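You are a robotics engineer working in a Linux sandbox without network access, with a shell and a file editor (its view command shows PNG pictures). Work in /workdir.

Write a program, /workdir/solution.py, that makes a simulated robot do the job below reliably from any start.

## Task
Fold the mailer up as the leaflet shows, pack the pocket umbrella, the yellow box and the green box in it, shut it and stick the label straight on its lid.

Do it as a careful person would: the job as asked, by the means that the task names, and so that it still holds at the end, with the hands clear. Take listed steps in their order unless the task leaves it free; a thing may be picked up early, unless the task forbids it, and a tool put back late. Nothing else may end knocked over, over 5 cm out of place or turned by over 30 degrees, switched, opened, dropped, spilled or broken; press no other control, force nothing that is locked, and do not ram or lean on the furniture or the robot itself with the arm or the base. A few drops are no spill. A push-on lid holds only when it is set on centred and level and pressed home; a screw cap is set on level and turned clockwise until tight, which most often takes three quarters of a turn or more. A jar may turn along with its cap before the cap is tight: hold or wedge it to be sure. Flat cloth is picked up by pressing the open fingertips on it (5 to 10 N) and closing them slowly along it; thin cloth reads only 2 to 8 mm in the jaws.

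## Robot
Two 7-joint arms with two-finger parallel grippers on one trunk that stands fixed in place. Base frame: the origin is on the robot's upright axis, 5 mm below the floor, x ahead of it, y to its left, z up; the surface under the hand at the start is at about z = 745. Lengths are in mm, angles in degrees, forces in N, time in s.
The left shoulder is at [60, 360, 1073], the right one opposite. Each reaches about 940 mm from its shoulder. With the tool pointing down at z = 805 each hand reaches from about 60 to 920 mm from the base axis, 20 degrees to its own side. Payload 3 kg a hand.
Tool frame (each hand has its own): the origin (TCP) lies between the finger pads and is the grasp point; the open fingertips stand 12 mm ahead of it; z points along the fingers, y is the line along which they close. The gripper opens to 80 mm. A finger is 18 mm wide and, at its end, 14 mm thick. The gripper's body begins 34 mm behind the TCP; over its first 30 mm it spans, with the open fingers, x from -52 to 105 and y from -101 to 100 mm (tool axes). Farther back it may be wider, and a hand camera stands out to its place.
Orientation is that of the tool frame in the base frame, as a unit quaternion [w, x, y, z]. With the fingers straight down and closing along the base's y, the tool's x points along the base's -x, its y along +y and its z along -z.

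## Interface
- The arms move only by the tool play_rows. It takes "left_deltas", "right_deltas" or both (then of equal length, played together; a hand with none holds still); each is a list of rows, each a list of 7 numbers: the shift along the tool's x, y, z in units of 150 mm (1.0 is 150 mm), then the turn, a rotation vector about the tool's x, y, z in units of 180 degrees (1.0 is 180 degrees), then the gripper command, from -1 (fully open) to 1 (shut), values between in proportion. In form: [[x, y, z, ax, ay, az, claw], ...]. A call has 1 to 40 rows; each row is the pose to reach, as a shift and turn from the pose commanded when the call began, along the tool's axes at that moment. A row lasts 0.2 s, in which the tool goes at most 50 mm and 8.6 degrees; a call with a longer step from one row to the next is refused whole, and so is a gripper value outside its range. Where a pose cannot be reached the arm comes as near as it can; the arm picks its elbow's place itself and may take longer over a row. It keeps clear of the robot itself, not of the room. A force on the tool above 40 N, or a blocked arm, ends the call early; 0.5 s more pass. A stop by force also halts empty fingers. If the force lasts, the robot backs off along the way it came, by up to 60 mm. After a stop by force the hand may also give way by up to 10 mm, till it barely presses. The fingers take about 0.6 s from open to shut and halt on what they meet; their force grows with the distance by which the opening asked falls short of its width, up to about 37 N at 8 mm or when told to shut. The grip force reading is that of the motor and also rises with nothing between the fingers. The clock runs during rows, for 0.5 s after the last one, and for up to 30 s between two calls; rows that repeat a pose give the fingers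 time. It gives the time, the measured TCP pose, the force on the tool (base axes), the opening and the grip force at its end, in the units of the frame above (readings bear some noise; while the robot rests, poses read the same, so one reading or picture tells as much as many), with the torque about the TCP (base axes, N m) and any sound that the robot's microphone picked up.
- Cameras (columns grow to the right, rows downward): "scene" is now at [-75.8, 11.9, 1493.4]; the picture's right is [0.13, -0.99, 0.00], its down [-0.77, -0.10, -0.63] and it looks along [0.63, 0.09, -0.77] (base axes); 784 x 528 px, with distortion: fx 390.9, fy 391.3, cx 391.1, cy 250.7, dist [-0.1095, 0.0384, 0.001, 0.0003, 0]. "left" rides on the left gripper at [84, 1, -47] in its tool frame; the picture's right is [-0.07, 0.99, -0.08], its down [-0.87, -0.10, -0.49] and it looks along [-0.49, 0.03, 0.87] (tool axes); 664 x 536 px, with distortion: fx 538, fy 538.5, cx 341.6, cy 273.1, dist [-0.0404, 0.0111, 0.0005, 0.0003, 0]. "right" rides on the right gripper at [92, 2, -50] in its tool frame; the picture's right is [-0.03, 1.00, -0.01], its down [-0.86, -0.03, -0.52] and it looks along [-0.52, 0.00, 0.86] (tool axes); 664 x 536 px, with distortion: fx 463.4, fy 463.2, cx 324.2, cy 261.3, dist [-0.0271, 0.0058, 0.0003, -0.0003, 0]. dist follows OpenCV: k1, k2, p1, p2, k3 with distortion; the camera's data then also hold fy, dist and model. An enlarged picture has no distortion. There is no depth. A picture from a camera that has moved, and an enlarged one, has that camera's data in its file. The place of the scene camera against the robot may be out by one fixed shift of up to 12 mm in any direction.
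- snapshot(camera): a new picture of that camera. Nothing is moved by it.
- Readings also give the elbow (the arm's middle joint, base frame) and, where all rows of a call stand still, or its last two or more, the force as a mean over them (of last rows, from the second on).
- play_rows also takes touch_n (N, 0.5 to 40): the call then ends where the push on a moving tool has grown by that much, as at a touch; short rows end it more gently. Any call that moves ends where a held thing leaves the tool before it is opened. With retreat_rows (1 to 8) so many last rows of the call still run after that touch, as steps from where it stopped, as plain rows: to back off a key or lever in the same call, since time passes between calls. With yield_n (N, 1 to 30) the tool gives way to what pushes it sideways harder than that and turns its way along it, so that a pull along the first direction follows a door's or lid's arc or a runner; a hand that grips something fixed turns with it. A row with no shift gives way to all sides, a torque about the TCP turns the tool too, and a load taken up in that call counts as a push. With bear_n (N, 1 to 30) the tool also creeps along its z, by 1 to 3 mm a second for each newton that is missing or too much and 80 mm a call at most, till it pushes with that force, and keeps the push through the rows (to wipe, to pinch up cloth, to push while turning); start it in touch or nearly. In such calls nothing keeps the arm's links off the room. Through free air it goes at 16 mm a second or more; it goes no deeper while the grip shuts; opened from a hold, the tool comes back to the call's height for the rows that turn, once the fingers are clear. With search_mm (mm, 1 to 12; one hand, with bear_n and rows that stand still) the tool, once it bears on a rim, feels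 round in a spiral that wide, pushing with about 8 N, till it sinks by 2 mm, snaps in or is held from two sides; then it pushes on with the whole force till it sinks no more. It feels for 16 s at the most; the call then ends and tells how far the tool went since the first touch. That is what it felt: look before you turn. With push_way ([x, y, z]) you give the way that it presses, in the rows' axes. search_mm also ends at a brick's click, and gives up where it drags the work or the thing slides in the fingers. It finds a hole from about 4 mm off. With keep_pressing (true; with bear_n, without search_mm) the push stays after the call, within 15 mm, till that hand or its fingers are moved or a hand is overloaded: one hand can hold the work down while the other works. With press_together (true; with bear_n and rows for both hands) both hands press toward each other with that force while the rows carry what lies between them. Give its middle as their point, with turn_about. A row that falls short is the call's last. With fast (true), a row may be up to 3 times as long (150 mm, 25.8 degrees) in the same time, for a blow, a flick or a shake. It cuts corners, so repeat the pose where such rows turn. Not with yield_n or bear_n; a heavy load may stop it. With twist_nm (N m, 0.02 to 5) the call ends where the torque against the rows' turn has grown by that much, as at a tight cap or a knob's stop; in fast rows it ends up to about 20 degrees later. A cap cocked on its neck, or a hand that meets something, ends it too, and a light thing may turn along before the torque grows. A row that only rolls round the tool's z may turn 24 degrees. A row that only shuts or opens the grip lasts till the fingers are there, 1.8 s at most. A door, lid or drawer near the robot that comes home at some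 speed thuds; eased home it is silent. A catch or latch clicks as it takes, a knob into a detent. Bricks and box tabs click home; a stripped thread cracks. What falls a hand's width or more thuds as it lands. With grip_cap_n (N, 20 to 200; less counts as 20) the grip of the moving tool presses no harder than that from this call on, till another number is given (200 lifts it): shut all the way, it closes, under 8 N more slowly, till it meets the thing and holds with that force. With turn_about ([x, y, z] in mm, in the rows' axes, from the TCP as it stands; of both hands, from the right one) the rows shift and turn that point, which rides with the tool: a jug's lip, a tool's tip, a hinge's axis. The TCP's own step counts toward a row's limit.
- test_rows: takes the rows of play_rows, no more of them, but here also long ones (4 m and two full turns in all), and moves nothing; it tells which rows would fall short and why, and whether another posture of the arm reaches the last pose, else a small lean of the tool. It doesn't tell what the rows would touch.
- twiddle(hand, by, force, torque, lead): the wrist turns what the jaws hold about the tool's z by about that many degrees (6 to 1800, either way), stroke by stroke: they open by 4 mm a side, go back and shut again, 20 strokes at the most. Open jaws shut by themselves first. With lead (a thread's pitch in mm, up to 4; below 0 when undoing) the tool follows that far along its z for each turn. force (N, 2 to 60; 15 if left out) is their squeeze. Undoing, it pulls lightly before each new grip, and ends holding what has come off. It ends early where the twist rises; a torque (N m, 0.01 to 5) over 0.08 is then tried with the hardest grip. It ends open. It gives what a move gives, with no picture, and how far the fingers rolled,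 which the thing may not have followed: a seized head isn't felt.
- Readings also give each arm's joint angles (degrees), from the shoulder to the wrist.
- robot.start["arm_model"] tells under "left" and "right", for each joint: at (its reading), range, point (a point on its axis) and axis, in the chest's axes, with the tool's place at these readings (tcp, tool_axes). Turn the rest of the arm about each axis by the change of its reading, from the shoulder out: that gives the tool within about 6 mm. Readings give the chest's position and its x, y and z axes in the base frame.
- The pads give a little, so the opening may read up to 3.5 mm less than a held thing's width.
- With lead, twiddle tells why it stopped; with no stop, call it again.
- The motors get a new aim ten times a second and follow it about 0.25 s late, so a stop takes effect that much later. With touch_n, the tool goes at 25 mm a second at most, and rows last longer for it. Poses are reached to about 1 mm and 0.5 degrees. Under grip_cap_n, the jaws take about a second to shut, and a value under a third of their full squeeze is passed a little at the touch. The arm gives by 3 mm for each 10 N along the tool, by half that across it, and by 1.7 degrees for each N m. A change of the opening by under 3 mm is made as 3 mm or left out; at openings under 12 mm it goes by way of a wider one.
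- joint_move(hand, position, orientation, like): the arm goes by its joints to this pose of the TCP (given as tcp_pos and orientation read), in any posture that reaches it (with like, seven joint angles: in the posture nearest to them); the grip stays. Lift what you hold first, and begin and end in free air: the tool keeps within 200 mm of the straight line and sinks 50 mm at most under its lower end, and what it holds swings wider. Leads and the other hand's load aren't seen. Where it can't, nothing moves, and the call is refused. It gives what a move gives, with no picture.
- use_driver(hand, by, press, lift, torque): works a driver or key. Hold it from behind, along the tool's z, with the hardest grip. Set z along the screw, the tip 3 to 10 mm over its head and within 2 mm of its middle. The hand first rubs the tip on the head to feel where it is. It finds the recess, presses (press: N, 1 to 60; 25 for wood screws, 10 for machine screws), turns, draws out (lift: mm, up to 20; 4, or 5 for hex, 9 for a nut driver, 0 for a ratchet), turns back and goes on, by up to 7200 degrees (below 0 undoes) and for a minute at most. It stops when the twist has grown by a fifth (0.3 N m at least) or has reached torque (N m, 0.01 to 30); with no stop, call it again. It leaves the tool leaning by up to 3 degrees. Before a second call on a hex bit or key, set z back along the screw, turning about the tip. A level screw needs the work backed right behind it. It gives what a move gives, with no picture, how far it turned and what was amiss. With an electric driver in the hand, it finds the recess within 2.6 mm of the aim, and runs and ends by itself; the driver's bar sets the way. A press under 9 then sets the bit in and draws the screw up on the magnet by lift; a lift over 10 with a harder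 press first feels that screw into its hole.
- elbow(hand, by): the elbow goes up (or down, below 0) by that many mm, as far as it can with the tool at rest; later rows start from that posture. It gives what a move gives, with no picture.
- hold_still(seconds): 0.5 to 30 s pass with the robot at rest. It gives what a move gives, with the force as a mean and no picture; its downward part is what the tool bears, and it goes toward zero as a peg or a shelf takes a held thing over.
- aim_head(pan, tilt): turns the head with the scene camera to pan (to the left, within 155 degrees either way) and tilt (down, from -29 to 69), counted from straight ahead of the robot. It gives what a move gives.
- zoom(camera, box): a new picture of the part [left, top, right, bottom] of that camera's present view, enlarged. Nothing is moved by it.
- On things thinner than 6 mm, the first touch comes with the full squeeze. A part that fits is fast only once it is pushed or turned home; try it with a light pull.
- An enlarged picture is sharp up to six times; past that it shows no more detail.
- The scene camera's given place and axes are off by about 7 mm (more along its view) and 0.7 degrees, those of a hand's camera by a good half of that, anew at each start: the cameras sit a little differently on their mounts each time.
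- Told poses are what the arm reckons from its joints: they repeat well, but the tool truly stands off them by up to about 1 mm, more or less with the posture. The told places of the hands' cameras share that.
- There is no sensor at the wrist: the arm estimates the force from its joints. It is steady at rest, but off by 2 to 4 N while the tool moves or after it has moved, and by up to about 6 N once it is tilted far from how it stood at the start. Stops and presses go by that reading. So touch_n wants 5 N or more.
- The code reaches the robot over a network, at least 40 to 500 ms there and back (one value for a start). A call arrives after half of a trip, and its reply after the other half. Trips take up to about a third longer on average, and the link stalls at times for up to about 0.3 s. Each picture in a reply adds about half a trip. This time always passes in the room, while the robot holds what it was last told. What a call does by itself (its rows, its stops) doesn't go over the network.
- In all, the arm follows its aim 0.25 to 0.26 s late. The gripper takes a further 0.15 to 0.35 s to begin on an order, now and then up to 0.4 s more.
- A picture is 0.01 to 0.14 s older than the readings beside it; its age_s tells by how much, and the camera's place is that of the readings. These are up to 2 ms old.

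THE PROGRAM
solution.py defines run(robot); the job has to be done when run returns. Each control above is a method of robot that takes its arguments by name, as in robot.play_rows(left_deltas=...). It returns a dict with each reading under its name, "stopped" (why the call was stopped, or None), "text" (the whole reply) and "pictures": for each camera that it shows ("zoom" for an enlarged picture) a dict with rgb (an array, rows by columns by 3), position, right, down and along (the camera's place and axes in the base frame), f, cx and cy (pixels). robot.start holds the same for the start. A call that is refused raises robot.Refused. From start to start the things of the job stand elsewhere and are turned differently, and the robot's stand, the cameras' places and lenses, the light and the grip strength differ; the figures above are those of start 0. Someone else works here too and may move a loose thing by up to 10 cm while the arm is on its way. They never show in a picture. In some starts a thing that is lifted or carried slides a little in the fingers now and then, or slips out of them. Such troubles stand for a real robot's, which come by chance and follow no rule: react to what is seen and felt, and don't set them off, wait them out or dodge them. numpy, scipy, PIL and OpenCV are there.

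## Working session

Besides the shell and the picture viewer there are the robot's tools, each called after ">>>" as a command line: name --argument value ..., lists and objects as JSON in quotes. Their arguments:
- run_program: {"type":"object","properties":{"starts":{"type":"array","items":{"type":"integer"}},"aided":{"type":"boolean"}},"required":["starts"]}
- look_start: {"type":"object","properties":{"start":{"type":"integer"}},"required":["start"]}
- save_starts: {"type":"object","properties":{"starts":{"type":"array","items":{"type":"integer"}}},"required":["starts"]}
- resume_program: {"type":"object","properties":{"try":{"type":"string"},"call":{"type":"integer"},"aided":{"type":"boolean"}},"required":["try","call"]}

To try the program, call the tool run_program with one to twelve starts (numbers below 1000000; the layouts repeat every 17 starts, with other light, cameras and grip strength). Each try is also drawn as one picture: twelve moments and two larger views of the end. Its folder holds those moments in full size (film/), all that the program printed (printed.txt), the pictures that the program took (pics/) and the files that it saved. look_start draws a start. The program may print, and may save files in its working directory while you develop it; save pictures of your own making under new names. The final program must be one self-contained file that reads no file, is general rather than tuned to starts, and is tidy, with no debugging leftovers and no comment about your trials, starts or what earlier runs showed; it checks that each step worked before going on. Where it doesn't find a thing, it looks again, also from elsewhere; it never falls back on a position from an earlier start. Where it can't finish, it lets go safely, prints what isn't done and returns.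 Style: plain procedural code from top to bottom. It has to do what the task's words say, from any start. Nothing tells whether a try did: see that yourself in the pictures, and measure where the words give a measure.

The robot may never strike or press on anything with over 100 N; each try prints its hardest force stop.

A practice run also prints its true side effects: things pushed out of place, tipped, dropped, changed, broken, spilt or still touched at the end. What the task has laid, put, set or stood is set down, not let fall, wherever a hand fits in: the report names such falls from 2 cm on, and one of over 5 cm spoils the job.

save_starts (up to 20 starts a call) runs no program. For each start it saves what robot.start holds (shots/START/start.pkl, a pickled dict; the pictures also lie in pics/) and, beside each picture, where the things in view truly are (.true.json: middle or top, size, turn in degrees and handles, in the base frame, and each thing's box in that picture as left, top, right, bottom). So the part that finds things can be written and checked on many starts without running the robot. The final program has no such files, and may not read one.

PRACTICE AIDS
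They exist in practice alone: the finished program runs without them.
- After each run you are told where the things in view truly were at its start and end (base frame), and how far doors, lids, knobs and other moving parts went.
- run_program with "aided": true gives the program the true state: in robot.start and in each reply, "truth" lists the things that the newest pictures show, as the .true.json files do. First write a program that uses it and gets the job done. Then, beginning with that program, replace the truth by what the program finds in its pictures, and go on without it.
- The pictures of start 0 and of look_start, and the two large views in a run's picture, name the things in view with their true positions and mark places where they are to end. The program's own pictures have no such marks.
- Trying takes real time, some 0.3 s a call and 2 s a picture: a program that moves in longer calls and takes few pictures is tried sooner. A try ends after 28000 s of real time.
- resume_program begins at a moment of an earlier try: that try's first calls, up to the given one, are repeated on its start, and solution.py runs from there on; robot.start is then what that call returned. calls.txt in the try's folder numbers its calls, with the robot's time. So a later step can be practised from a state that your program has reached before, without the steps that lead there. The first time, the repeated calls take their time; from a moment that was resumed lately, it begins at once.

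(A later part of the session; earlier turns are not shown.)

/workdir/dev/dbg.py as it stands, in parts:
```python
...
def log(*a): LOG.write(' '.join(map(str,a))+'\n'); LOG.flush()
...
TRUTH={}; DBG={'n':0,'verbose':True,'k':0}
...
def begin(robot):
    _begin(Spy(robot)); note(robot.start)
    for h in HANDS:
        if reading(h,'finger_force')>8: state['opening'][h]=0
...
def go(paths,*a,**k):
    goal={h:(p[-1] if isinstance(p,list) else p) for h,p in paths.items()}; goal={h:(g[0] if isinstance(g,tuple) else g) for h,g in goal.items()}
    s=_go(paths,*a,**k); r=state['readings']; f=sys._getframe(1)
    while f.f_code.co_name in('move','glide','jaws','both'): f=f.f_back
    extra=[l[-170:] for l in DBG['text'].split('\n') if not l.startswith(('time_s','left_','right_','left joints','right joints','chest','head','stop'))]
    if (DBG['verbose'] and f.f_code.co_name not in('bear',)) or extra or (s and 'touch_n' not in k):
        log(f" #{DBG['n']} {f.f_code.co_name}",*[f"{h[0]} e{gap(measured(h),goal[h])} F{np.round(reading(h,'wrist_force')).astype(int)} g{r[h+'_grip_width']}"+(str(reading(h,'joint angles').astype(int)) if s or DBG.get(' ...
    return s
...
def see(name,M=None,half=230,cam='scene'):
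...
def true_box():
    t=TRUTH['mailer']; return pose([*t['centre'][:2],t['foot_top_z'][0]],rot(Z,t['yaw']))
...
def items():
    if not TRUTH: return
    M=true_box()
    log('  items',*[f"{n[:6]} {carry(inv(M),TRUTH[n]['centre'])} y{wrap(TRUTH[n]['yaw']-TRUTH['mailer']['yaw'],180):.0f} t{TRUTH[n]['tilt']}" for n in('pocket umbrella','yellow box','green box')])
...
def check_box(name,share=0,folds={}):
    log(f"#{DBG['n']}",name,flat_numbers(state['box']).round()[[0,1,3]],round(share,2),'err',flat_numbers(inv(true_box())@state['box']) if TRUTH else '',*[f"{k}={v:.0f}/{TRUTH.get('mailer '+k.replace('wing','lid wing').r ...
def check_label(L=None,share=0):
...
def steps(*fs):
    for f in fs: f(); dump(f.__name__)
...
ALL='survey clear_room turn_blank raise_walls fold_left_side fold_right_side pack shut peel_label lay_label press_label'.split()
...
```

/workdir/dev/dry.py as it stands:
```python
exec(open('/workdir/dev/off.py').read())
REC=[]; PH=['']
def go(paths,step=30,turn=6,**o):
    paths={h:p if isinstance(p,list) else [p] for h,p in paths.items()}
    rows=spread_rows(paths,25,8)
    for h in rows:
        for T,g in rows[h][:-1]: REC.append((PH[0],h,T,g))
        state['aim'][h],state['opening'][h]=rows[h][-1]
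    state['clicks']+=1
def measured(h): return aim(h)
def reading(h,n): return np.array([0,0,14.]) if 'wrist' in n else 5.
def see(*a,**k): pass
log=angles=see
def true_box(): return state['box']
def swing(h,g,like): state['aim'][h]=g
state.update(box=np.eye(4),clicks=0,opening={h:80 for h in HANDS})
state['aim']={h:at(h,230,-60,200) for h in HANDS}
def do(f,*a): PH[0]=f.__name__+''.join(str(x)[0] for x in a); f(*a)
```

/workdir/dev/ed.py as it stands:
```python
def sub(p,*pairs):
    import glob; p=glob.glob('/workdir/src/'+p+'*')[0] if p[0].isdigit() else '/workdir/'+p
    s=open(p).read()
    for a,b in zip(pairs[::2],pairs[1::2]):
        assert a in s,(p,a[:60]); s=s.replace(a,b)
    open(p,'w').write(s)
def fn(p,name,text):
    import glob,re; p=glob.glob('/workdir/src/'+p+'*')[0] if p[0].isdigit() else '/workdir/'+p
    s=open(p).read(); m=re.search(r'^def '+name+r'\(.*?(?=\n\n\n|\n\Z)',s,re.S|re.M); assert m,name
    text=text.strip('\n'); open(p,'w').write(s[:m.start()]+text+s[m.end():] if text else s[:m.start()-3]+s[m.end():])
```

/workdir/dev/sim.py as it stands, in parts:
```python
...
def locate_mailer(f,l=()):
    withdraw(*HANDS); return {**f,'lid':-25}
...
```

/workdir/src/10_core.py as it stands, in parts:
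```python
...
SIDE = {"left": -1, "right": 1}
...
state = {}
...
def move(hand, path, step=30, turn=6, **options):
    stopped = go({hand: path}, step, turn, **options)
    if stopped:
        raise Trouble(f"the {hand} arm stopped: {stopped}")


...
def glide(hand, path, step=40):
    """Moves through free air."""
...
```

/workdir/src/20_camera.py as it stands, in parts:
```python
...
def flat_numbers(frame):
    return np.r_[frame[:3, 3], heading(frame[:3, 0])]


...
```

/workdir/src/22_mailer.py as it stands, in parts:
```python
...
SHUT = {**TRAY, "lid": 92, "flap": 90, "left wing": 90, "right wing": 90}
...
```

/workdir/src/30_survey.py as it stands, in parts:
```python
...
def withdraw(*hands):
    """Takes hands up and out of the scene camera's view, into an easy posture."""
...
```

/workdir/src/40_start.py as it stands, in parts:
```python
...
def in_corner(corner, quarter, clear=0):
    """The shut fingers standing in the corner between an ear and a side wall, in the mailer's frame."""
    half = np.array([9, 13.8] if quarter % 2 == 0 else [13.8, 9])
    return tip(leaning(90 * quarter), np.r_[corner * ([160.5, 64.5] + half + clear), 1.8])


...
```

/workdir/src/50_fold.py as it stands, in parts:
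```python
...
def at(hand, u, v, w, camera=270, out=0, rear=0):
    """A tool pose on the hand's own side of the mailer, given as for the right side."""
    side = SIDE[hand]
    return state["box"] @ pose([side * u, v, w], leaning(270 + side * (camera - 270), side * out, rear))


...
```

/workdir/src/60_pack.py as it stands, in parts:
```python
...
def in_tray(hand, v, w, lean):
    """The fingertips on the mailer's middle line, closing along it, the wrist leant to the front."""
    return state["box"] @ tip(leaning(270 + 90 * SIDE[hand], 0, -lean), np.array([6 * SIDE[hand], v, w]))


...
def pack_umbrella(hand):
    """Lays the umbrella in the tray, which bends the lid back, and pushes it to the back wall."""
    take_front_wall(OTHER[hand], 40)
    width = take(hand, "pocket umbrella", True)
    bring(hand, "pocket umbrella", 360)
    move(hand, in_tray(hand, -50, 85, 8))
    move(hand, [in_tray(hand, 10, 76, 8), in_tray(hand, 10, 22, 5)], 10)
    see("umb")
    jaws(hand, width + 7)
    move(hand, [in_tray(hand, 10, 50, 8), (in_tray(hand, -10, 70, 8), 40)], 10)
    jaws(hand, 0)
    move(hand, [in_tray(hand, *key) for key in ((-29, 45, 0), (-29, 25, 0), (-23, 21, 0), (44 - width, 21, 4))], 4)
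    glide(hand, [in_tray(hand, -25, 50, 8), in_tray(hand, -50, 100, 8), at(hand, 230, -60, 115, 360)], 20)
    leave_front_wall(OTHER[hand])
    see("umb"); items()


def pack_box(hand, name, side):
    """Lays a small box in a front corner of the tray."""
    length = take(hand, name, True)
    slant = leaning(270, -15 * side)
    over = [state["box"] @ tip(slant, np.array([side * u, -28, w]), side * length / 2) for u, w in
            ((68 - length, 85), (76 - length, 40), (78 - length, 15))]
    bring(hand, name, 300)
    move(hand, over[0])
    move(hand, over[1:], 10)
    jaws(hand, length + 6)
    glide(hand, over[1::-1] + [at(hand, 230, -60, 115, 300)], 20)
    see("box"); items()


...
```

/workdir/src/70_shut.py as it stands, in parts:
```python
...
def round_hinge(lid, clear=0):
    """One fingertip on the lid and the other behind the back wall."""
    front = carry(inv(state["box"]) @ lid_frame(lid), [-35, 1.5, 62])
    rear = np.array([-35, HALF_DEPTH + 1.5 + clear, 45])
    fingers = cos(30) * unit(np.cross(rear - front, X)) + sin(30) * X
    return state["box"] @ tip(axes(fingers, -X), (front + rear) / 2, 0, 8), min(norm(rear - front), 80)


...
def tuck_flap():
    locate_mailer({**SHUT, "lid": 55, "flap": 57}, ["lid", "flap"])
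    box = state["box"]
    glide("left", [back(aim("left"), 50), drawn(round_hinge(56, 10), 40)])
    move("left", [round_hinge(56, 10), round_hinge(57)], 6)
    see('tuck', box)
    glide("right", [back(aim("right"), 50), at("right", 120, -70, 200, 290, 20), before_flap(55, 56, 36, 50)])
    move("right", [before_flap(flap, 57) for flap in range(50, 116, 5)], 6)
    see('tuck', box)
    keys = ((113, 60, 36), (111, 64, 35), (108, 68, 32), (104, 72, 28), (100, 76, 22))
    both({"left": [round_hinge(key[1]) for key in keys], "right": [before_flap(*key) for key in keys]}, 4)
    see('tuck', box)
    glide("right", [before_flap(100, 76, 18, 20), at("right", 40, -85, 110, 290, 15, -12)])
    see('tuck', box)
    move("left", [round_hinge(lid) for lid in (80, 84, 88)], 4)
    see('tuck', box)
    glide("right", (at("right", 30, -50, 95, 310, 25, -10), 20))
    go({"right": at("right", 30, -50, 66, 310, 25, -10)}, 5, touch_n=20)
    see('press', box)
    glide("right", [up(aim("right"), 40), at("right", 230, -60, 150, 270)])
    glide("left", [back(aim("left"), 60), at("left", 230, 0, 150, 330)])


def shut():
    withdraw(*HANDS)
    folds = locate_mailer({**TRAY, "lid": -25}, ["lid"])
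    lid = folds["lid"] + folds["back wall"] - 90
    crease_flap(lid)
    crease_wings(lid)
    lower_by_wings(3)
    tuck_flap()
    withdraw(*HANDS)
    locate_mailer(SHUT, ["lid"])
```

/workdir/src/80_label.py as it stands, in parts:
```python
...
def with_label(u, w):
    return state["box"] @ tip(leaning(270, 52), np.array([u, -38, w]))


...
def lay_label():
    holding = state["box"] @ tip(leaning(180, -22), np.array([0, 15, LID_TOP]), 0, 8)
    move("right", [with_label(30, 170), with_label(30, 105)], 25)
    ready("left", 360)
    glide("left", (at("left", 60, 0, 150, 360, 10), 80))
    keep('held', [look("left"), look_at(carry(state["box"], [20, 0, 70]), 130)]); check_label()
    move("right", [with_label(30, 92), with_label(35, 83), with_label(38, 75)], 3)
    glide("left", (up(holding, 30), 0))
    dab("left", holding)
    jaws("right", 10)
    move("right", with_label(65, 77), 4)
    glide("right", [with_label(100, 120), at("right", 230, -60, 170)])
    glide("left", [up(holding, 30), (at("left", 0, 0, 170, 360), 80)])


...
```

View /workdir/pics/v.png

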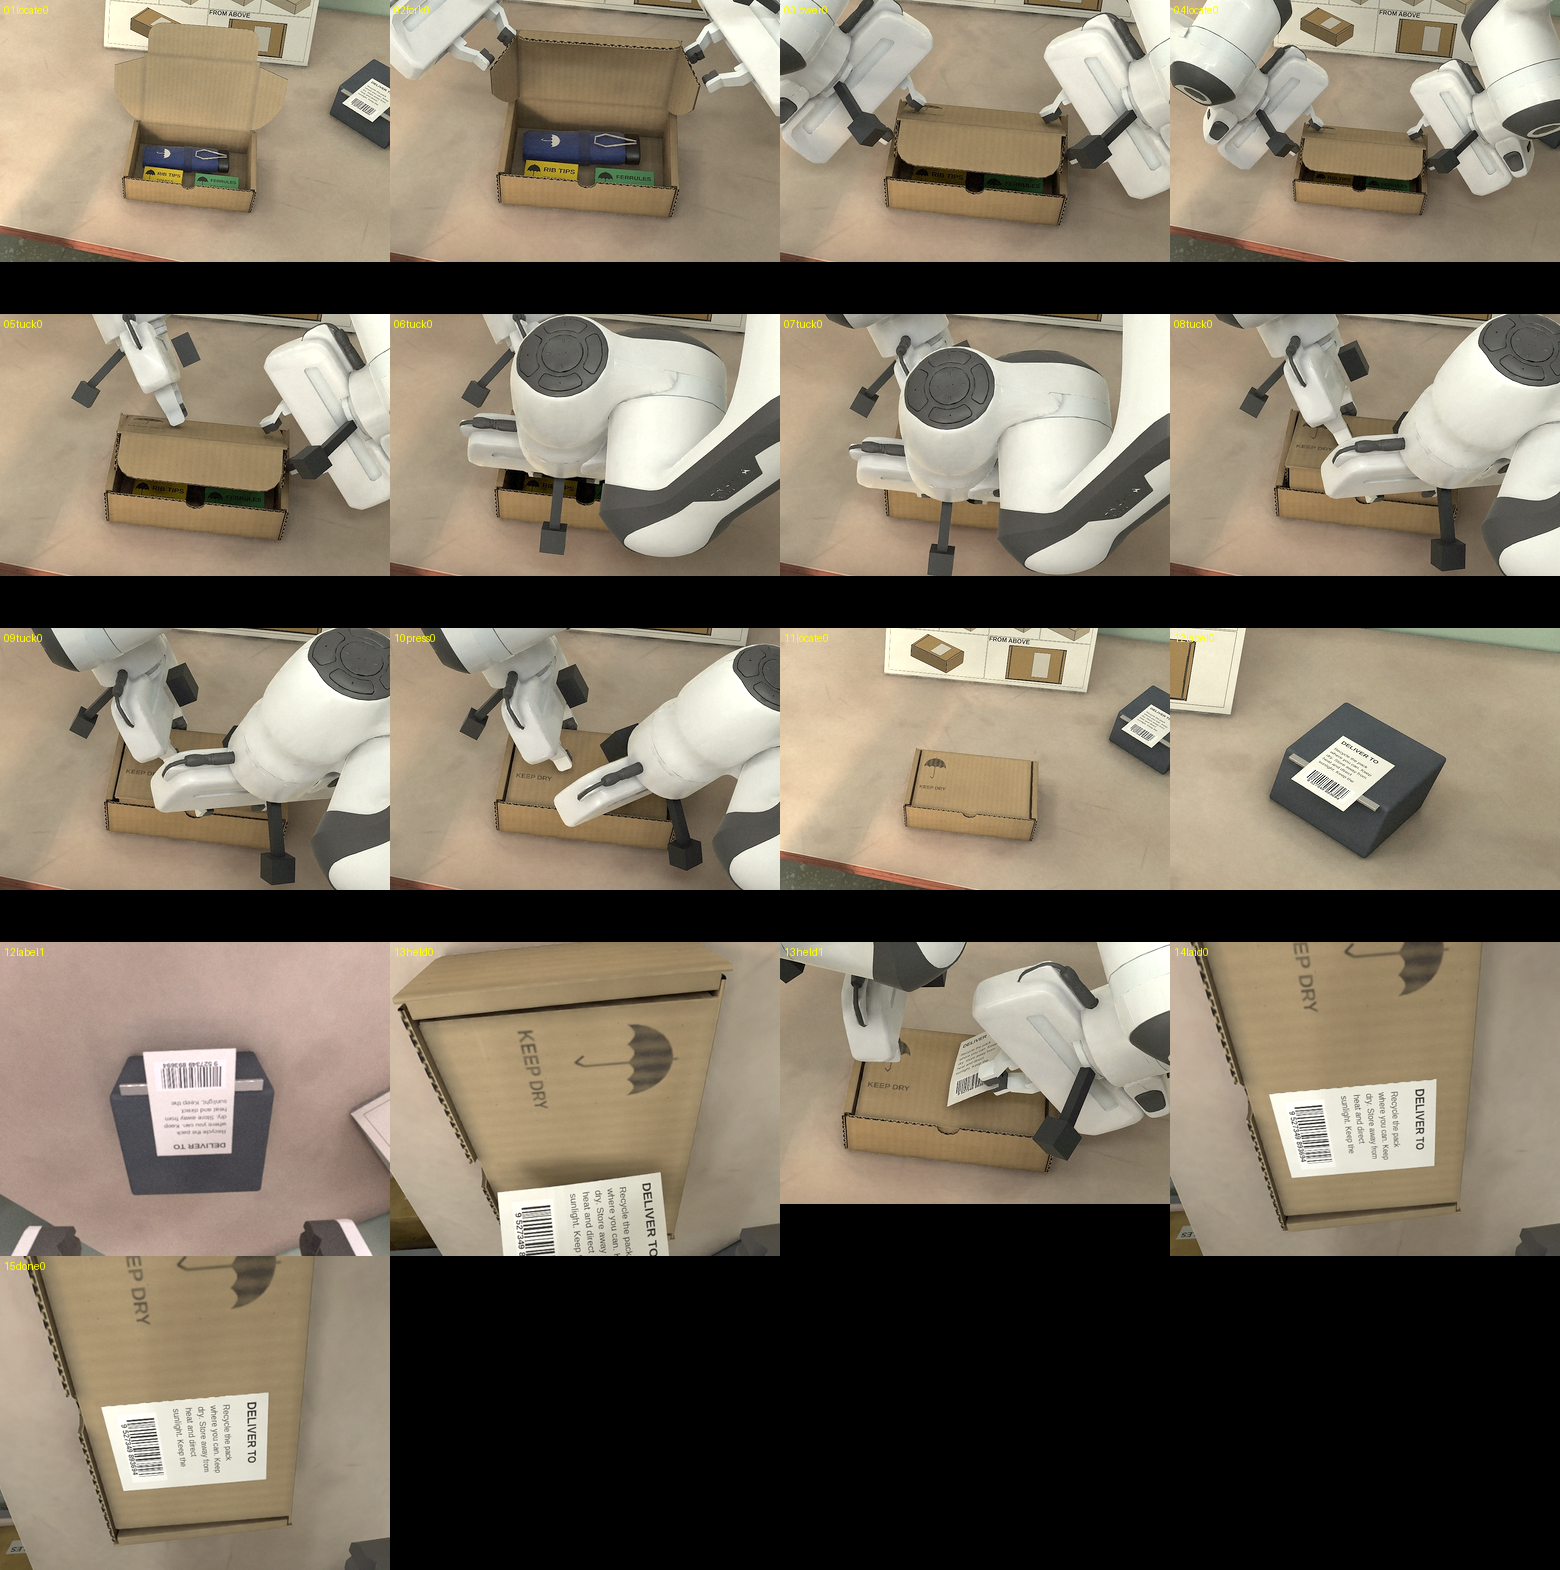

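```bash
cd /workdir; mkdir -p dev/bak; cp -r src dev/bak/src096; dev/lg 089; for r in 085 087 088 090 092 093; do G='cal|blank' dev/lg $r | grep -v workdir | cut -c1-90 | tr '\n' ';' | sed 's/\[[0-9]* [a-z_]*\]//g' | cut -c1-600; echo; done; cat dev/sim.py | cut -c1-240; cat dev/t23.py
```

```text
/workdir/runs/089_start14
left 0.0 747.0
right 0.20000000000004547 747.0
270 5 ['1.6:14', '1.7:-13', '2.0:14', '2.5:-13']
270 15 ['1.1:14', '1.7:-13', '2.1:14', '3.5:-13']
180 5 ['0.9:14', '1.2:-14', '1.7:14', '2.6:-14']
180 15 ['1.4:15', '1.5:-14', '2.4:15', '1.7:-2']
 #100 run r e[15.1  3.4] F[-1 -1 -1] g9.7[ 13  18  -9 153   8   5  39] stopped in row 7 (right hand): force at 40 N (the  
EXC Trouble('the right arm stopped: stopped in row 7 (right hand): the force on the tool passed its limit at 40 N (the readings are from after the stop); the commanded pose is now the measured one') [('run', 1535), ('move', 191)]
#102 pic 01exc  ('at', [6, -99, -87], 0)
#30 cal [449.2   6.6 745.6 -97.8] 0 err [0.2 1.2 0.6 0.2];#83 blank [449.8   6.4 745.6 -97.8] 0.84 err [0.3 1.9 0.6 0.2];#94 blank [452.1  54.2 745.6 -96.1] 0.9 err [ 0.7  1.2  0.6 -0.1];#105 blank [454.   68.8 745.6 -95.9] 0.88 err [1.1 1.1 0.6 0.1];#116 blank [454.1  69.3 745.6 -95.8] 0.88 err [0.6 1.2 0.6 0.2];#127 blank [453.8  69.2 745.6 -96. ] 0.89 err [ 0.6  1.8  0.6 -0. ];#138 blank [453.   69.6 745.6 -96.6] 0.9 err [ 1.2  1.2  0.6 -0.6];#138 == turn_blank;#30 cal [468.6 166.7 742.2  -1.6] 0 err [1.6 0.7 1.2 0.4];#70 blank [468.7 166.9 742.2  -1.6] 0.93 err [1.7 1.  1.2 0.4]; #72 push_

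#30 cal [449.   7. -98.] 0 err [0.1 1.1 0.5 0. ]; #77 blank [449.   7. -98.] 0.84 err [0.2 1.2 0.5 0. ];#88 blank [456.  70. -97.] 0.82 err [ 0.9  1.9  0.5 -0.9];  #137 pic 03straddle beL=83.3 H1L=29.2 beR=79.3 ('at', [0;#30 cal [469. 167.  -2.] 0 err [1.7 0.7 1.1 0.5];  #66 blank [469. 167.  -2.] 0.93 err [1.9 0.9 1.1 0.5];#78 blank [492. 153. -12.] 0.91 err [2.1 0.8 1.1 0.6]; #83 push_blank l e[28.8  3.5] F[-4  0 16] g9.4[-40  22  29 157 -76  11 -18] r e[17.8  3.2;#89 blank [352. 147. -77.] 0.83 err [1.  2.  1.1 0.2];#100 blank [344. 124. -82.] 0.77 err [0.5 1.7 1.1 0.9]; #104 push_blank l e


#32 cal [449.   7. -98.] 0 err [0.  1.2 0.4 0.1]; #82 blank [449.   7. -98.] 0.83 err [0.2 1.4 0.4 0.1];#94 blank [451.  66. -97.] 0.92 err [ 0.4  2.   0.4 -0.6];  #146 pic 03straddle b=46.9 beL=79.8 H1L=28.4 beR=77.2 (';#30 cal [ 444.  -82. -106.] 0 err [-0.3  1.   0.9 -0.5]; #57 blank [ 444.  -82. -106.] 0.86 err [-0.3  1.2  0.9 -0.5];#69 blank [455.  67. -99.] 0.78 err [-0.   1.1  0.9 -0.1];  #120 pic 02straddle beL=79.4 H1L=29.5 beR=78.0 feR=91.7 (;

#30 cal [449.   7. -98.] 0 err [0.  1.  0.6 0. ];#30 cal [ 444.  -82. -105.] 0 err [-0.1  0.1  0.9 -0.5];

#30 cal [449.   7. -98.] 0 err [ 0.2  1.   0.5 -0. ]; #86 blank [449.   6. -98.] 0.84 err [ 0.4  1.1  0.5 -0. ];#98 blank [450.  66. -97.] 0.91 err [ 0.7  2.   0.5 -0.5];  #150 pic 02straddle b=81.0 f=87.5 H1L=28.4 beR=84.2 ('at;#30 cal [ 444.  -82. -106.] 0 err [-0.4  1.   0.7 -0.6];  #57 blank [ 444.  -82. -106.] 0.86 err [-0.4  1.1  0.7 -0.6];#69 blank [ 447.  -74. -105.] 0.86 err [-0.2  0.5  0.7 -0.3];#81 blank [ 455.   33. -101.] 0.8 err [ 0.4  1.6  0.7 -0.5];#93 blank [ 456.   67. -100.] 0.8 err [-0.3  1.5  0.7 -0.6];  #147 pic 01straddle f=87.3 beL=79.7 H1L=32.4 beR=85.5 fe;

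# offline arm posture simulation of the src steps
exec(open('/workdir/dev/dry.py').read())
Q={}; TR=[]
def swing(h,g,swivel=0):
    like=np.array([SIDE[h]*heading(g[:3,3]-SHOULDER[h]),0,0,140,swivel,40,-45-SIDE[h]*twist(h,g)-swivel])
    q,e=G.ik(h,g,like,80)
    for k in range(25): q,e=G.ik(h,g,q+0.3*(like-q),30)
    if h in Q:
        A=G.fk(h,Q[h])[0]
        for t in (.2,.4,.6,.8):
            p=Q[h]*(1-t)+q*t; TR.append(('swing'+h[0].upper(),{**Q,h:p},{k:0 for k in HANDS},state['box']))
    Q[h]=q; state['aim'][h]=g
def go(paths,step=30,turn=6,**o):
    paths={h:p if isinstance(p,list) else [p] for h,p in paths.items()}
    rows=spread_rows(paths,30,8); f=sys._getframe(1)
    while f.f_code.co_name in('move','glide','jaws','both'): f=f.f_back
    for i in range(len(next(iter(rows.values())))-1):
        E={h:0 for h in HANDS}
        for h in rows: Q[h],E[h]=G.ik(h,rows[h][i][0],Q[h],12)
        TR.append((f.f_code.co_name+''.join(h[0] for h in paths).upper(),dict(Q),E,state['box']))
    for h in rows: state['aim'][h],state['opening'][h]=rows[h][-1]
    state['clicks']+=1
    return 'touch' if o.get('touch_n') and f.f_code.co_name=='feel' else None
keep=check_box=check_item=check_label=items=see
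TABLES=pickle.load(open('/workdir/dev/tables.pkl','rb'))
def setup(n):
    L=layout(n); state['box']=tpose(L['mailer']); state['table']=TABLES[n]
    state['things']={k:(tpose(L[k]),np.array(L[k]['size'])) for k in SIZES}
    state['label']=tpose(L['label']); plan_work(); state['box']=state['route'][-1]; Q.clear()
    for h in HANDS: swing(h,pose([390,-440*SIDE[h],1090],leaning(180+90*SIDE[h])))
    TR.clear()
def spheres(h,q):
    F,P,A=G.fk(h,q); w=P[4]; y=A[5]; z=A[4]*np.sign(A[4]@(w-P[3])); t=lambda d:F[:3,3]-d*F[:3,2]
    S=[(w+85*y,48),(w+90*y-60*z,40),(w+70*y-130*z,35),(w+30*y-190*z,50),(w-230*z,60),(w-300*z,60),(P[3]+50*A[3],62),(P[3]-50*A[3],62),(w,55),(t(240),48),(t(207),50),(t(160),46),(t(125),46)]
    return np.array([s[0] for s in S]),np.array([s[1] for s in S]),F
def armgap(Q):
    (a,r,F),(b,s,H)=spheres('left',Q['left']),spheres('right',Q['right']); d=norm(a[:,None]-b,axis=2)-r[:,None]-s
    hp=lambda T:carry(T,np.r_[HAND_POINTS,[(x,y,-100) for x in(-22,22) for y in(-101,-50,0,50,101)]])
    return d.min(),min((norm(hp(F)[:,None]-b,axis=2)-s).min(),(norm(hp(H)[:,None]-a,axis=2)-r).min())
def report(lim=30):
    out={}
    def bad(k,v,l):
        if v<l: out[k]=int(min(v,out.get(k,999)))
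    for name,Q,E,M in TR:
        a,b=armgap(Q); bad(name+' gap',a,lim); bad(name+' hgap',b,10)
        for h in HANDS:
            lo,hi=np.array(G.AM[h]['range']).T; m=np.minimum(Q[h]-lo,hi-Q[h])
            if h[0].upper() in name[-2:]: bad(f'{name} {h[0]}j{m.argmin()+1}',m.min(),6); bad(f'{name} {h[0]}err',-E[h],-2)
    return out
def locate_mailer(f,l=()):
    withdraw(*HANDS); return {**f,'lid':-25}
def find(n): return state['things'][n]
def fit_thing(v,n,e=None): return state['things'][n]
look=look_at=see
def label_on_feeder(v,f): return state['label'],1
def fit_label(v,f,fr): return f,1
def jaws(h,o,**k):
    state['opening'][h]=o; f=sys._getframe(1)
    if f.f_code.co_name=='take': l=f.f_locals; return state['things'][l['name']][1][0 if len(l['way'])>1 else 1]
    return 3
def whole(n):
    setup(n); B=state['box']; state['box']=state['route'][0]; clear_room()
    for k in range(5):
        withdraw(*HANDS); r=blank_route(); r=plan_stroke(r)[0]; push_blank(r); state['box']=r[-1]
        if gap(B,r[-1])[1]<3: break
    withdraw(*HANDS)
    for f in (raise_walls,fold_left_side,fold_right_side,pack,shut,peel_label,lay_label,press_label): f()
def score():
    g=min(armgap(t[1])[0] for t in TR); lo,hi=np.array(G.AM['left']['range']).T
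    m=np.min([np.minimum(t[1][h]-np.array(G.AM[h]['range'])[:,0],np.array(G.AM[h]['range'])[:,1]-t[1][h]) for t in TR for h in HANDS],0); e=max(max(t[2].values()) for t in TR)
    return g,m.min(),m.argmin()+1,e
def trial(f,M):
    state['box']=flat_pose(M[0],M[1],745,M[2]); Q.clear()
    for h in HANDS: swing(h,at(h,300,-30,200,270))
    TR.clear(); f(); g,m,j,e=score(); return f"{g:3.0f}/{m:2.0f}j{j}"+('E' if e>2 else ' ')
PL=[(490,0,-90),(530,0,-90),(573,0,-90),(520,90,-90),(496,200,-100)]
def trace(pat,every=3,lim=14):
    T=[t for t in TR if t[0].startswith(pat)]
    for t in T[::max(every,len(T)//lim)]:
        print(t[0],*[f"{t[1][h].astype(int)} {G.fk(h,t[1][h])[0][:3,3].astype(int)} e{t[2][h]:.0f}" for h in HANDS if h[0].upper() in t[0][-2:]],round(armgap(t[1])[0]))
exec(open('sim.py').read())
for n in [int(a) for a in sys.argv[1:]] or range(17):
    whole(n); print(n,*[flat_numbers(f).round().astype(int)[[0,1,3]] for f in state['places'].values()],', '.join(f'{k} {v}' for k,v in report(36).items() if k!='pack_umbrellaL gap' and not(k[-2:]=='j4' and v>1))[:420])
```

```bash
cd /workdir; grep -n "corner \* (\[160" runs/085_start0/solution.py runs/087_start0/solution.py | cut -c1-150; W=200 dev/lg 088 | head -30; cat dev/e29.py
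```

```text
runs/085_start0/solution.py:883:    return tip(leaning(90 * quarter), np.r_[corner * ([160.5, 64.5] + half + clear), 0.9])
runs/087_start0/solution.py:907:    return tip(leaning(90 * quarter), np.r_[corner * ([160.5, 64.5] + half + clear), 0.9])
/workdir/runs/088_start11
right 270 -10 feel 0.58 0.55 [-0.2  0.3  0.1] ['2:2.2/2', '1.5:2.0/-0', '1:1.5/0', '0.5:1.1/-0', '0:0.8/2 STOP6 ']
right 285 -200 feel 0.68 0.65 [-0.9  1.3  0.1] ['2:1.5/0', '1.5:1.5/0', '1:1.0/-0', '0.5:0.8/-0', '0:0.5/4 STOP5 ']
right 720 0 feel 1.57 1.15 [0.2 1.2 1.4] ['2:1.9/1', '1.5:1.9/2', '1:1.0/-0', '0.5:1.0/1', '0:0.9/3', '-0.5:0.9/7', '-1:1.0/6 STOP6 ']
right 420 -350 feel 0.61 0.55 [1.5 1.2 0.2] ['2:1.6/-0', '1.5:1.6/0', '1:1.0/-0', '0.5:0.8/-0 STOP13']
 #69 run l e[4.3 0.3] F[ 2 -1  3] g0.0[ -84  -37  121  168  107   33 -156] stopped in row 1 (left hand): force at 40 N (the r 
EXC Trouble('the left arm stopped: stopped in row 1 (left hand): the force on the tool passed its limit at 40 N (the readings are from after the stop); the commanded pose is now the measured one') [('
#71 pic 01exc  ('at', [17, 166, -2], 0)
def run(robot):
    begin(robot); DBG['verbose']=False; state['box']=pose([450,0,745]); withdraw('left','right')
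    for hand,spots in (('right',[(270,-10,250),(285,-200,180),(720,0,180),(420,-350,270)]),('left',[(290,350,90),(720,350,180),(400,520,0)])):
        for x,y,cam in spots:
            T=tip(leaning(cam),np.array([x,y,741.25]))
            glide(hand,[(above(hand,T,100),0),up(T,14)])
            h=feel(hand,T); z=measured(hand)[2,3]-T[2,3]; F=reading(hand,'wrist_force')
            out=[]
            move(hand,up(T,5)); 
            for d in (2,1.5,1,.5,0,-.5,-1):
                go({hand:up(T,d)},2); a=measured(hand)[2,3]-T[2,3]; f=reading(hand,'wrist_force')[2]
                s=_go({hand:[up(T,d)@pose(p) for p in (10*X,-10*X,0*X,10*Y,-10*Y,0*Y)]},5)
                out.append(f"{d}:{a:.1f}/{f:.0f}"+(' STOP'+s[15:17] if s else ''))
                if s: break
            log(hand,x,y,'feel',round(h,2),round(z,2),F,out)
            glide(hand,[up(aim(hand),20),above(hand,T,100)])
        withdraw(hand)
```

```bash
cd /workdir; python3 - <<'E'
exec(open('/workdir/dev/ed.py').read())
sub('40','half + clear), 1.8]','half + clear), 1.4]')
sub('70','locate_mailer(SHUT, ["lid"])','locate_mailer(SHUT)','["lid", "flap"])','["lid"])')
sub('80','''    glide("right", [with_label(100, 120), at("right", 230, -60, 170)])
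''','''    glide("right", [with_label(100, 120), at("right", 230, -60, 170)])
    withdraw("right")
''')
sub('60','np.array([6 * SIDE[hand], v, w])','np.array([10 * SIDE[hand], v, w])')
E
sed -i "s/^look=look_at=see/look=look_at=see; lies_there=lambda v,n:True/; s/    withdraw(\*HANDS); return {\*\*f,'lid':-25}/    return {**f,'lid':-23}/; s/def find(n): return/def find(n,h=0): return/" dev/sim.py
cat > dev/e28.py <<'E'
def run(robot):
    begin(robot); DBG.update(verbose=False,late=1,skip=('ramp','slid','ears','roll','rock','shut','lock','wing','umb','box','door'))
    steps(*[globals()[n] for n in ALL])
E
python3 - <<'E'
s=open('/workdir/dev/dbg.py').read()
s=s.replace("if not l.startswith(('time_s',","if not l.startswith(('heard: click','time_s',")
s=s.replace("""    log(f"#{DBG['n']}",name,flat_numbers(state['box'])""","""    if name=='locate' and share>.55 and (not TRUTH or max(abs(flat_numbers(inv(true_box())@state['box'])))<3): return
    log(f"#{DBG['n']}",name,flat_numbers(state['box'])""")
open('/workdir/dev/dbg.py','w').write(s)
exec(open('/workdir/dev/ed.py').read())
sub('60','    see("umb"); items()','    see("umb")','see("box"); items()','see("box")')
sub('70','''    move("left", [round_hinge(56, 10), round_hinge(57)], 6)
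    see('tuck', box)''','''    move("left", [round_hinge(56, 10), round_hinge(57)], 6)''','''290, 15, -12)])
    see('tuck', box)''','''290, 15, -12)])''','''84, 88)], 4)
    see('tuck', box)''','''84, 88)], 4)''')
E
dev/mk e28
```

```text
(no output)
```

>>> run_program --starts '[1,2,4,5]' --aided true

```text
start 1: the program ran to its end; ended at 865 s after 361 calls; force stops 0; side effects: none; picture: runs/097_start1/film.png
truly, at the start (base frame, mm): mailer middle [443.0, -82.0, 743.0], turned -105.0 degrees; pocket umbrella middle [644.0, 210.0, 754.0], turned -65.0 degrees; mailer inside top [447.0, -83.0, 744.0], turned -105.0 degrees; yellow box middle [668.0, 362.0, 752.0], turned -12.0 degrees; green box middle [361.0, -380.0, 753.0], turned -114.0 degrees; label middle [652.0, -321.0, 816.0], turned -101.0 degrees; mailer right back ear middle [496.0, -228.0, 743.0], turned to 0.0 degrees (shut 90.0, open 0.0); mailer right lid wing middle [588.0, -239.0, 743.0], turned to 0.0 degrees (shut 90.0, open 0.0); mailer right inner wall middle [391.0, -271.0, 743.0], turned to 0.0 degrees (shut 90.0, open 0.0); label feeder middle [689.0, -328.0, 779.0], turned -101.0 degrees; mailer right wall top middle [400.0, -241.0, 743.0], turned to 0.0 degrees (shut 90.0, open 0.0); mailer right outer wall middle [408.0, -210.0, 743.0], turned to 0.0 degrees (shut 90.0, open 0.0); mailer left inner wall middle [495.0, 108.0, 743.0], turned to 0.0 degrees (shut 90.0, open 0.0); mailer left wall top middle [487.0, 77.0, 743.0], turned to 0.0 degrees (shut 90.0, open 0.0); mailer left outer wall middle [478.0, 46.0, 743.0], turned to 0.0 degrees (shut 90.0, open 0.0); mailer left back ear middle [563.0, 17.0, 743.0], turned to 0.0 degrees (shut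 90.0, open 0.0)
truly, at the end (base frame, mm): mailer middle [524.0, 15.0, 743.0], turned -90.0 degrees; label middle [527.0, -10.0, 800.0], turned -91.0 degrees; label feeder middle [689.0, -328.0, 779.0], turned -101.0 degrees
truly, parts that move: mailer right back ear turns from 90 (shut) to 0 (open) degrees: 0 at the start, 0 to 153.5 on the way, 89.5 at the end; mailer right lid wing turns from 90 (shut) to 0 (open) degrees: 0 at the start, 0 to 119.5 on the way, 88.9 at the end; mailer right inner wall turns from 90 (shut) to 0 (open) degrees: 0 at the start, 0 to 108 on the way, 89.9 at the end; mailer right wall top turns from 90 (shut) to 0 (open) degrees: 0 at the start, 0 to 99.3 on the way, 89.4 at the end; mailer right outer wall turns from 90 (shut) to 0 (open) degrees: 0 at the start, 0 to 90.5 on the way, 89.5 at the end; mailer left inner wall turns from 90 (shut) to 0 (open) degrees: 0 at the start, 0 to 107.3 on the way, 89.5 at the end; mailer left wall top turns from 90 (shut) to 0 (open) degrees: 0 at the start, 0 to 99.4 on the way, 89.8 at the end; mailer left outer wall turns from 90 (shut) to 0 (open) degrees: 0 at the start, 0 to 90.5 on the way, 89.5 at the end

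start 2: the program ran to its end; ended at 904 s after 407 calls; force stops 0; side effects: none; picture: runs/097_start2/film.png
truly, at the start (base frame, mm): mailer middle [541.0, -32.0, 748.0], turned 103.0 degrees; pocket umbrella middle [609.0, 430.0, 760.0], turned -65.0 degrees; mailer inside top [537.0, -33.0, 750.0], turned 103.0 degrees; yellow box middle [541.0, 294.0, 758.0], turned 149.0 degrees; green box middle [438.0, -290.0, 758.0], turned -79.0 degrees; label middle [534.0, -370.0, 822.0], turned -53.0 degrees; mailer right front ear middle [599.0, 112.0, 748.0], turned to -0.0 degrees (shut 90.0, open 0.0); mailer right inner wall middle [497.0, 159.0, 748.0], turned to 0.0 degrees (shut 90.0, open 0.0); mailer right wall top middle [504.0, 128.0, 748.0], turned to 0.0 degrees (shut 90.0, open 0.0); mailer right outer wall middle [511.0, 97.0, 748.0], turned to 0.0 degrees (shut 90.0, open 0.0); mailer left back ear middle [483.0, -176.0, 748.0], turned to 0.0 degrees (shut 90.0, open 0.0); mailer left outer wall middle [571.0, -161.0, 748.0], turned to 0.0 degrees (shut 90.0, open 0.0); mailer left wall top middle [579.0, -193.0, 748.0], turned to 0.0 degrees (shut 90.0, open 0.0); mailer right back ear middle [426.0, 72.0, 748.0], turned to 0.0 degrees (shut 90.0, open 0.0); mailer left inner wall middle [586.0, -224.0, 748.0], turned to 0.0 degrees (shut 90.0, open 0.0); label feeder middle [564.0, -347.0, 784.0], turned -53.0 degrees
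truly, at the end (base frame, mm): mailer middle [519.0, 15.0, 748.0], turned -87.0 degrees; label middle [521.0, -9.0, 806.0], turned -86.0 degrees; label feeder middle [564.0, -347.0, 784.0], turned -53.0 degrees; mailer left wall top middle [514.0, 115.0, 807.0], turned to 89.1 degrees (shut 90.0, open 0.0)
truly, parts that move: mailer right front ear turns from 90 (shut) to 0 (open) degrees: -0 at the start, -0 to 159.2 on the way, 89.5 at the end; mailer right inner wall turns from 90 (shut) to 0 (open) degrees: 0 at the start, 0 to 106.5 on the way, 90 at the end; mailer right wall top turns from 90 (shut) to 0 (open) degrees: 0 at the start, 0 to 89.4 on the way, 89.3 at the end; mailer right outer wall turns from 90 (shut) to 0 (open) degrees: 0 at the start, -0.1 to 89.5 on the way, 89.5 at the end; mailer left back ear turns from 90 (shut) to 0 (open) degrees: 0 at the start, 0 to 159.6 on the way, 89.5 at the end; mailer left outer wall turns from 90 (shut) to 0 (open) degrees: 0 at the start, 0 to 90.5 on the way, 89.5 at the end; mailer left wall top turns from 90 (shut) to 0 (open) degrees: 0 at the start, 0 to 99.3 on the way, 89.1 at the end; mailer right back ear turns from 90 (shut) to 0 (open) degrees: 0 at the start, 0 to 157.5 on the way, 87.5 at the end

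start 4: the program ran to its end; ended at 508 s after 251 calls; force stops 0; side effects: um box front is still touched; picture: runs/097_start4/film.png
truly, at the start (base frame, mm): mailer middle [504.0, 141.0, 744.0], turned -97.0 degrees; pocket umbrella middle [662.0, 352.0, 755.0], turned -125.0 degrees; mailer inside top [508.0, 140.0, 745.0], turned -97.0 degrees; yellow box middle [433.0, -137.0, 753.0], turned 158.0 degrees; green box middle [441.0, 425.0, 754.0], turned -64.0 degrees; label middle [566.0, -255.0, 817.0], turned -107.0 degrees; mailer right inner wall middle [481.0, -55.0, 744.0], turned to 0.0 degrees (shut 90.0, open 0.0); mailer right front ear middle [401.0, 25.0, 744.0], turned to -0.0 degrees (shut 90.0, open 0.0); mailer right wall top middle [485.0, -23.0, 744.0], turned to 0.0 degrees (shut 90.0, open 0.0); mailer right outer wall middle [489.0, 9.0, 744.0], turned to 0.0 degrees (shut 90.0, open 0.0); mailer left front ear middle [431.0, 278.0, 744.0], turned to -0.0 degrees (shut 90.0, open 0.0); mailer right back ear middle [578.0, 4.0, 744.0], turned to 0.0 degrees (shut 90.0, open 0.0); mailer left wall top middle [524.0, 304.0, 744.0], turned to 0.0 degrees (shut 90.0, open 0.0); mailer left inner wall middle [527.0, 336.0, 744.0], turned to 0.0 degrees (shut 90.0, open 0.0); mailer left outer wall middle [520.0, 272.0, 744.0], turned to -0.0 degrees (shut 90.0, open 0.0); mailer front wall middle [415.0, 151.0, 744.0], turned to 0.0 degrees (shut 90.0, open 0.0)
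truly, at the end (base frame, mm): mailer middle [518.0, 83.0, 745.0], turned -90.0 degrees; pocket umbrella middle [581.0, 409.0, 755.0], turned 161.0 degrees; mailer inside top [522.0, 82.0, 746.0], turned -90.0 degrees; yellow box middle [437.0, -428.0, 753.0], turned 158.0 degrees; green box middle [426.0, 506.0, 754.0], turned -64.0 degrees; label middle [566.0, -255.0, 817.0], turned -107.0 degrees; mailer right front ear middle [482.0, -17.0, 772.0], turned to 89.5 degrees (shut 90.0, open 0.0); mailer right outer wall middle [517.0, -21.0, 774.0], turned to 89.5 degrees (shut 90.0, open 0.0); mailer front wall middle [456.0, 83.0, 773.0], turned to 89.1 degrees (shut 90.0, open 0.0); mailer back wall middle [579.0, 82.0, 774.0], turned to 89.4 degrees (shut 90.0, open 0.0); mailer right lid wing middle [578.0, -31.0, 864.0], turned to 0.5 degrees (shut 90.0, open 0.0); mailer lid middle [580.0, 82.0, 863.0], turned to -0.1 degrees (shut 90.0, open 0.0); mailer left inner wall middle [518.0, 179.0, 774.0], turned to 89.2 degrees (shut 90.0, open 0.0); mailer left wall top middle [518.0, 183.0, 803.0], turned to 90.1 degrees (shut 90.0, open 0.0); mailer left outer wall middle [518.0, 186.0, 774.0], turned to 89.5 degrees (shut 90.0, open 0.0); mailer tuck flap middle [580.0, 82.0, 948.0], turned to 0.2 degrees (shut 90.0, open 0.0)
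truly, parts that move: mailer right inner wall turns from 90 (shut) to 0 (open) degrees: 0 at the start, 0 to 107.3 on the way, 90.1 at the end; mailer right front ear turns from 90 (shut) to 0 (open) degrees: -0 at the start, -0 to 158.4 on the way, 89.5 at the end; mailer right wall top turns from 90 (shut) to 0 (open) degrees: 0 at the start, 0 to 99.3 on the way, 89.2 at the end; mailer right outer wall turns from 90 (shut) to 0 (open) degrees: 0 at the start, 0 to 90.5 on the way, 89.5 at the end; mailer left front ear turns from 90 (shut) to 0 (open) degrees: -0 at the start, -0 to 157.6 on the way, 81.6 at the end; mailer right back ear turns from 90 (shut) to 0 (open) degrees: 0 at the start, 0 to 157.9 on the way, 89 at the end; mailer left wall top turns from 90 (shut) to 0 (open) degrees: 0 at the start, 0 to 99.4 on the way, 90.1 at the end; mailer left inner wall turns from 90 (shut) to 0 (open) degrees: 0 at the start, 0 to 104.2 on the way, 89.2 at the end

start 5: the program ran to its end; ended at 414 s after 175 calls; force stops 0; side effects: um box left side is still touched; um box left inner is still touched; um box right front ear is still touched; picture: runs/097_start5/film.png
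truly, at the start (base frame, mm): mailer middle [593.0, 94.0, 734.0], turned 141.0 degrees; pocket umbrella middle [637.0, 312.0, 746.0], turned -77.0 degrees; mailer inside top [590.0, 91.0, 736.0], turned 141.0 degrees; yellow box middle [490.0, 294.0, 744.0], turned -143.0 degrees; green box middle [586.0, -468.0, 746.0], turned -23.0 degrees; label middle [758.0, -387.0, 808.0], turned -117.0 degrees; mailer left lid wing middle [567.0, -118.0, 734.0], turned to 0.0 degrees (shut 90.0, open 0.0); mailer right front ear middle [550.0, 243.0, 734.0], turned to -0.0 degrees (shut 90.0, open 0.0); label feeder middle [792.0, -404.0, 770.0], turned -117.0 degrees; mailer tuck flap middle [426.0, -112.0, 734.0], turned to -0.0 degrees (shut 90.0, open 0.0); mailer left back ear middle [636.0, -55.0, 734.0], turned to 0.0 degrees (shut 90.0, open 0.0); mailer right wall top middle [464.0, 197.0, 734.0], turned to 0.0 degrees (shut 90.0, open 0.0); mailer right outer wall middle [490.0, 177.0, 734.0], turned to 0.0 degrees (shut 90.0, open 0.0); mailer right inner wall middle [440.0, 217.0, 734.0], turned to 0.0 degrees (shut 90.0, open 0.0); mailer front wall middle [649.0, 164.0, 734.0], turned to 0.0 degrees (shut 90.0, open 0.0); mailer lid middle [480.0, -46.0, 734.0], turned to -0.0 degrees (shut 90.0, open 0.0)
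truly, at the end (base frame, mm): mailer middle [520.0, 1.0, 734.0], turned -89.0 degrees; pocket umbrella middle [709.0, 380.0, 746.0], turned -77.0 degrees; mailer inside top [524.0, 1.0, 736.0], turned -89.0 degrees; yellow box middle [483.0, 439.0, 744.0], turned -143.0 degrees; green box middle [558.0, -516.0, 746.0], turned -23.0 degrees; mailer left inner wall middle [519.0, 87.0, 772.0], turned to 106.7 degrees (shut 90.0, open 0.0); mailer left outer wall middle [518.0, 105.0, 764.0], turned to 89.1 degrees (shut 90.0, open 0.0); mailer right front ear middle [483.0, -105.0, 765.0], turned to 79.1 degrees (shut 90.0, open 0.0); mailer right outer wall middle [522.0, -132.0, 735.0], turned to 0.2 degrees (shut 90.0, open 0.0); mailer right wall top middle [523.0, -164.0, 735.0], turned to 1.1 degrees (shut 90.0, open 0.0); mailer right inner wall middle [523.0, -196.0, 736.0], turned to 0.0 degrees (shut 90.0, open 0.0); mailer right back ear middle [562.0, -105.0, 766.0], turned to 76.5 degrees (shut 90.0, open 0.0); mailer front wall middle [455.0, 0.0, 763.0], turned to 82.7 degrees (shut 90.0, open 0.0); mailer back wall middle [587.0, 2.0, 763.0], turned to 79.8 degrees (shut 90.0, open 0.0); mailer lid middle [603.0, 2.0, 851.0], turned to -0.5 degrees (shut 90.0, open 0.0); mailer right lid wing middle [605.0, -111.0, 852.0], turned to 0.6 degrees (shut 90.0, open 0.0)
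truly, parts that move: mailer left lid wing turns from 90 (shut) to 0 (open) degrees: 0 at the start, 0 to 0.2 on the way, 0.2 at the end; mailer right front ear turns from 90 (shut) to 0 (open) degrees: -0 at the start, -0 to 159.9 on the way, 79.1 at the end; mailer tuck flap turns from 90 (shut) to 0 (open) degrees: -0 at the start, -0 to 0.1 on the way, 0.1 at the end; mailer left back ear turns from 90 (shut) to 0 (open) degrees: 0 at the start, -2 to 145.8 on the way, 75 at the end; mailer right wall top turns from 90 (shut) to 0 (open) degrees: 0 at the start, 0 to 1.5 on the way, 1.1 at the end; mailer right outer wall turns from 90 (shut) to 0 (open) degrees: 0 at the start, -0.4 to 2.4 on the way, 0.2 at the end; mailer right inner wall turns from 90 (shut) to 0 (open) degrees: 0 at the start, 0 to 0 on the way, 0 at the end; mailer front wall turns from 90 (shut) to 0 (open) degrees: 0 at the start, 0 to 90 on the way, 82.7 at the end
```

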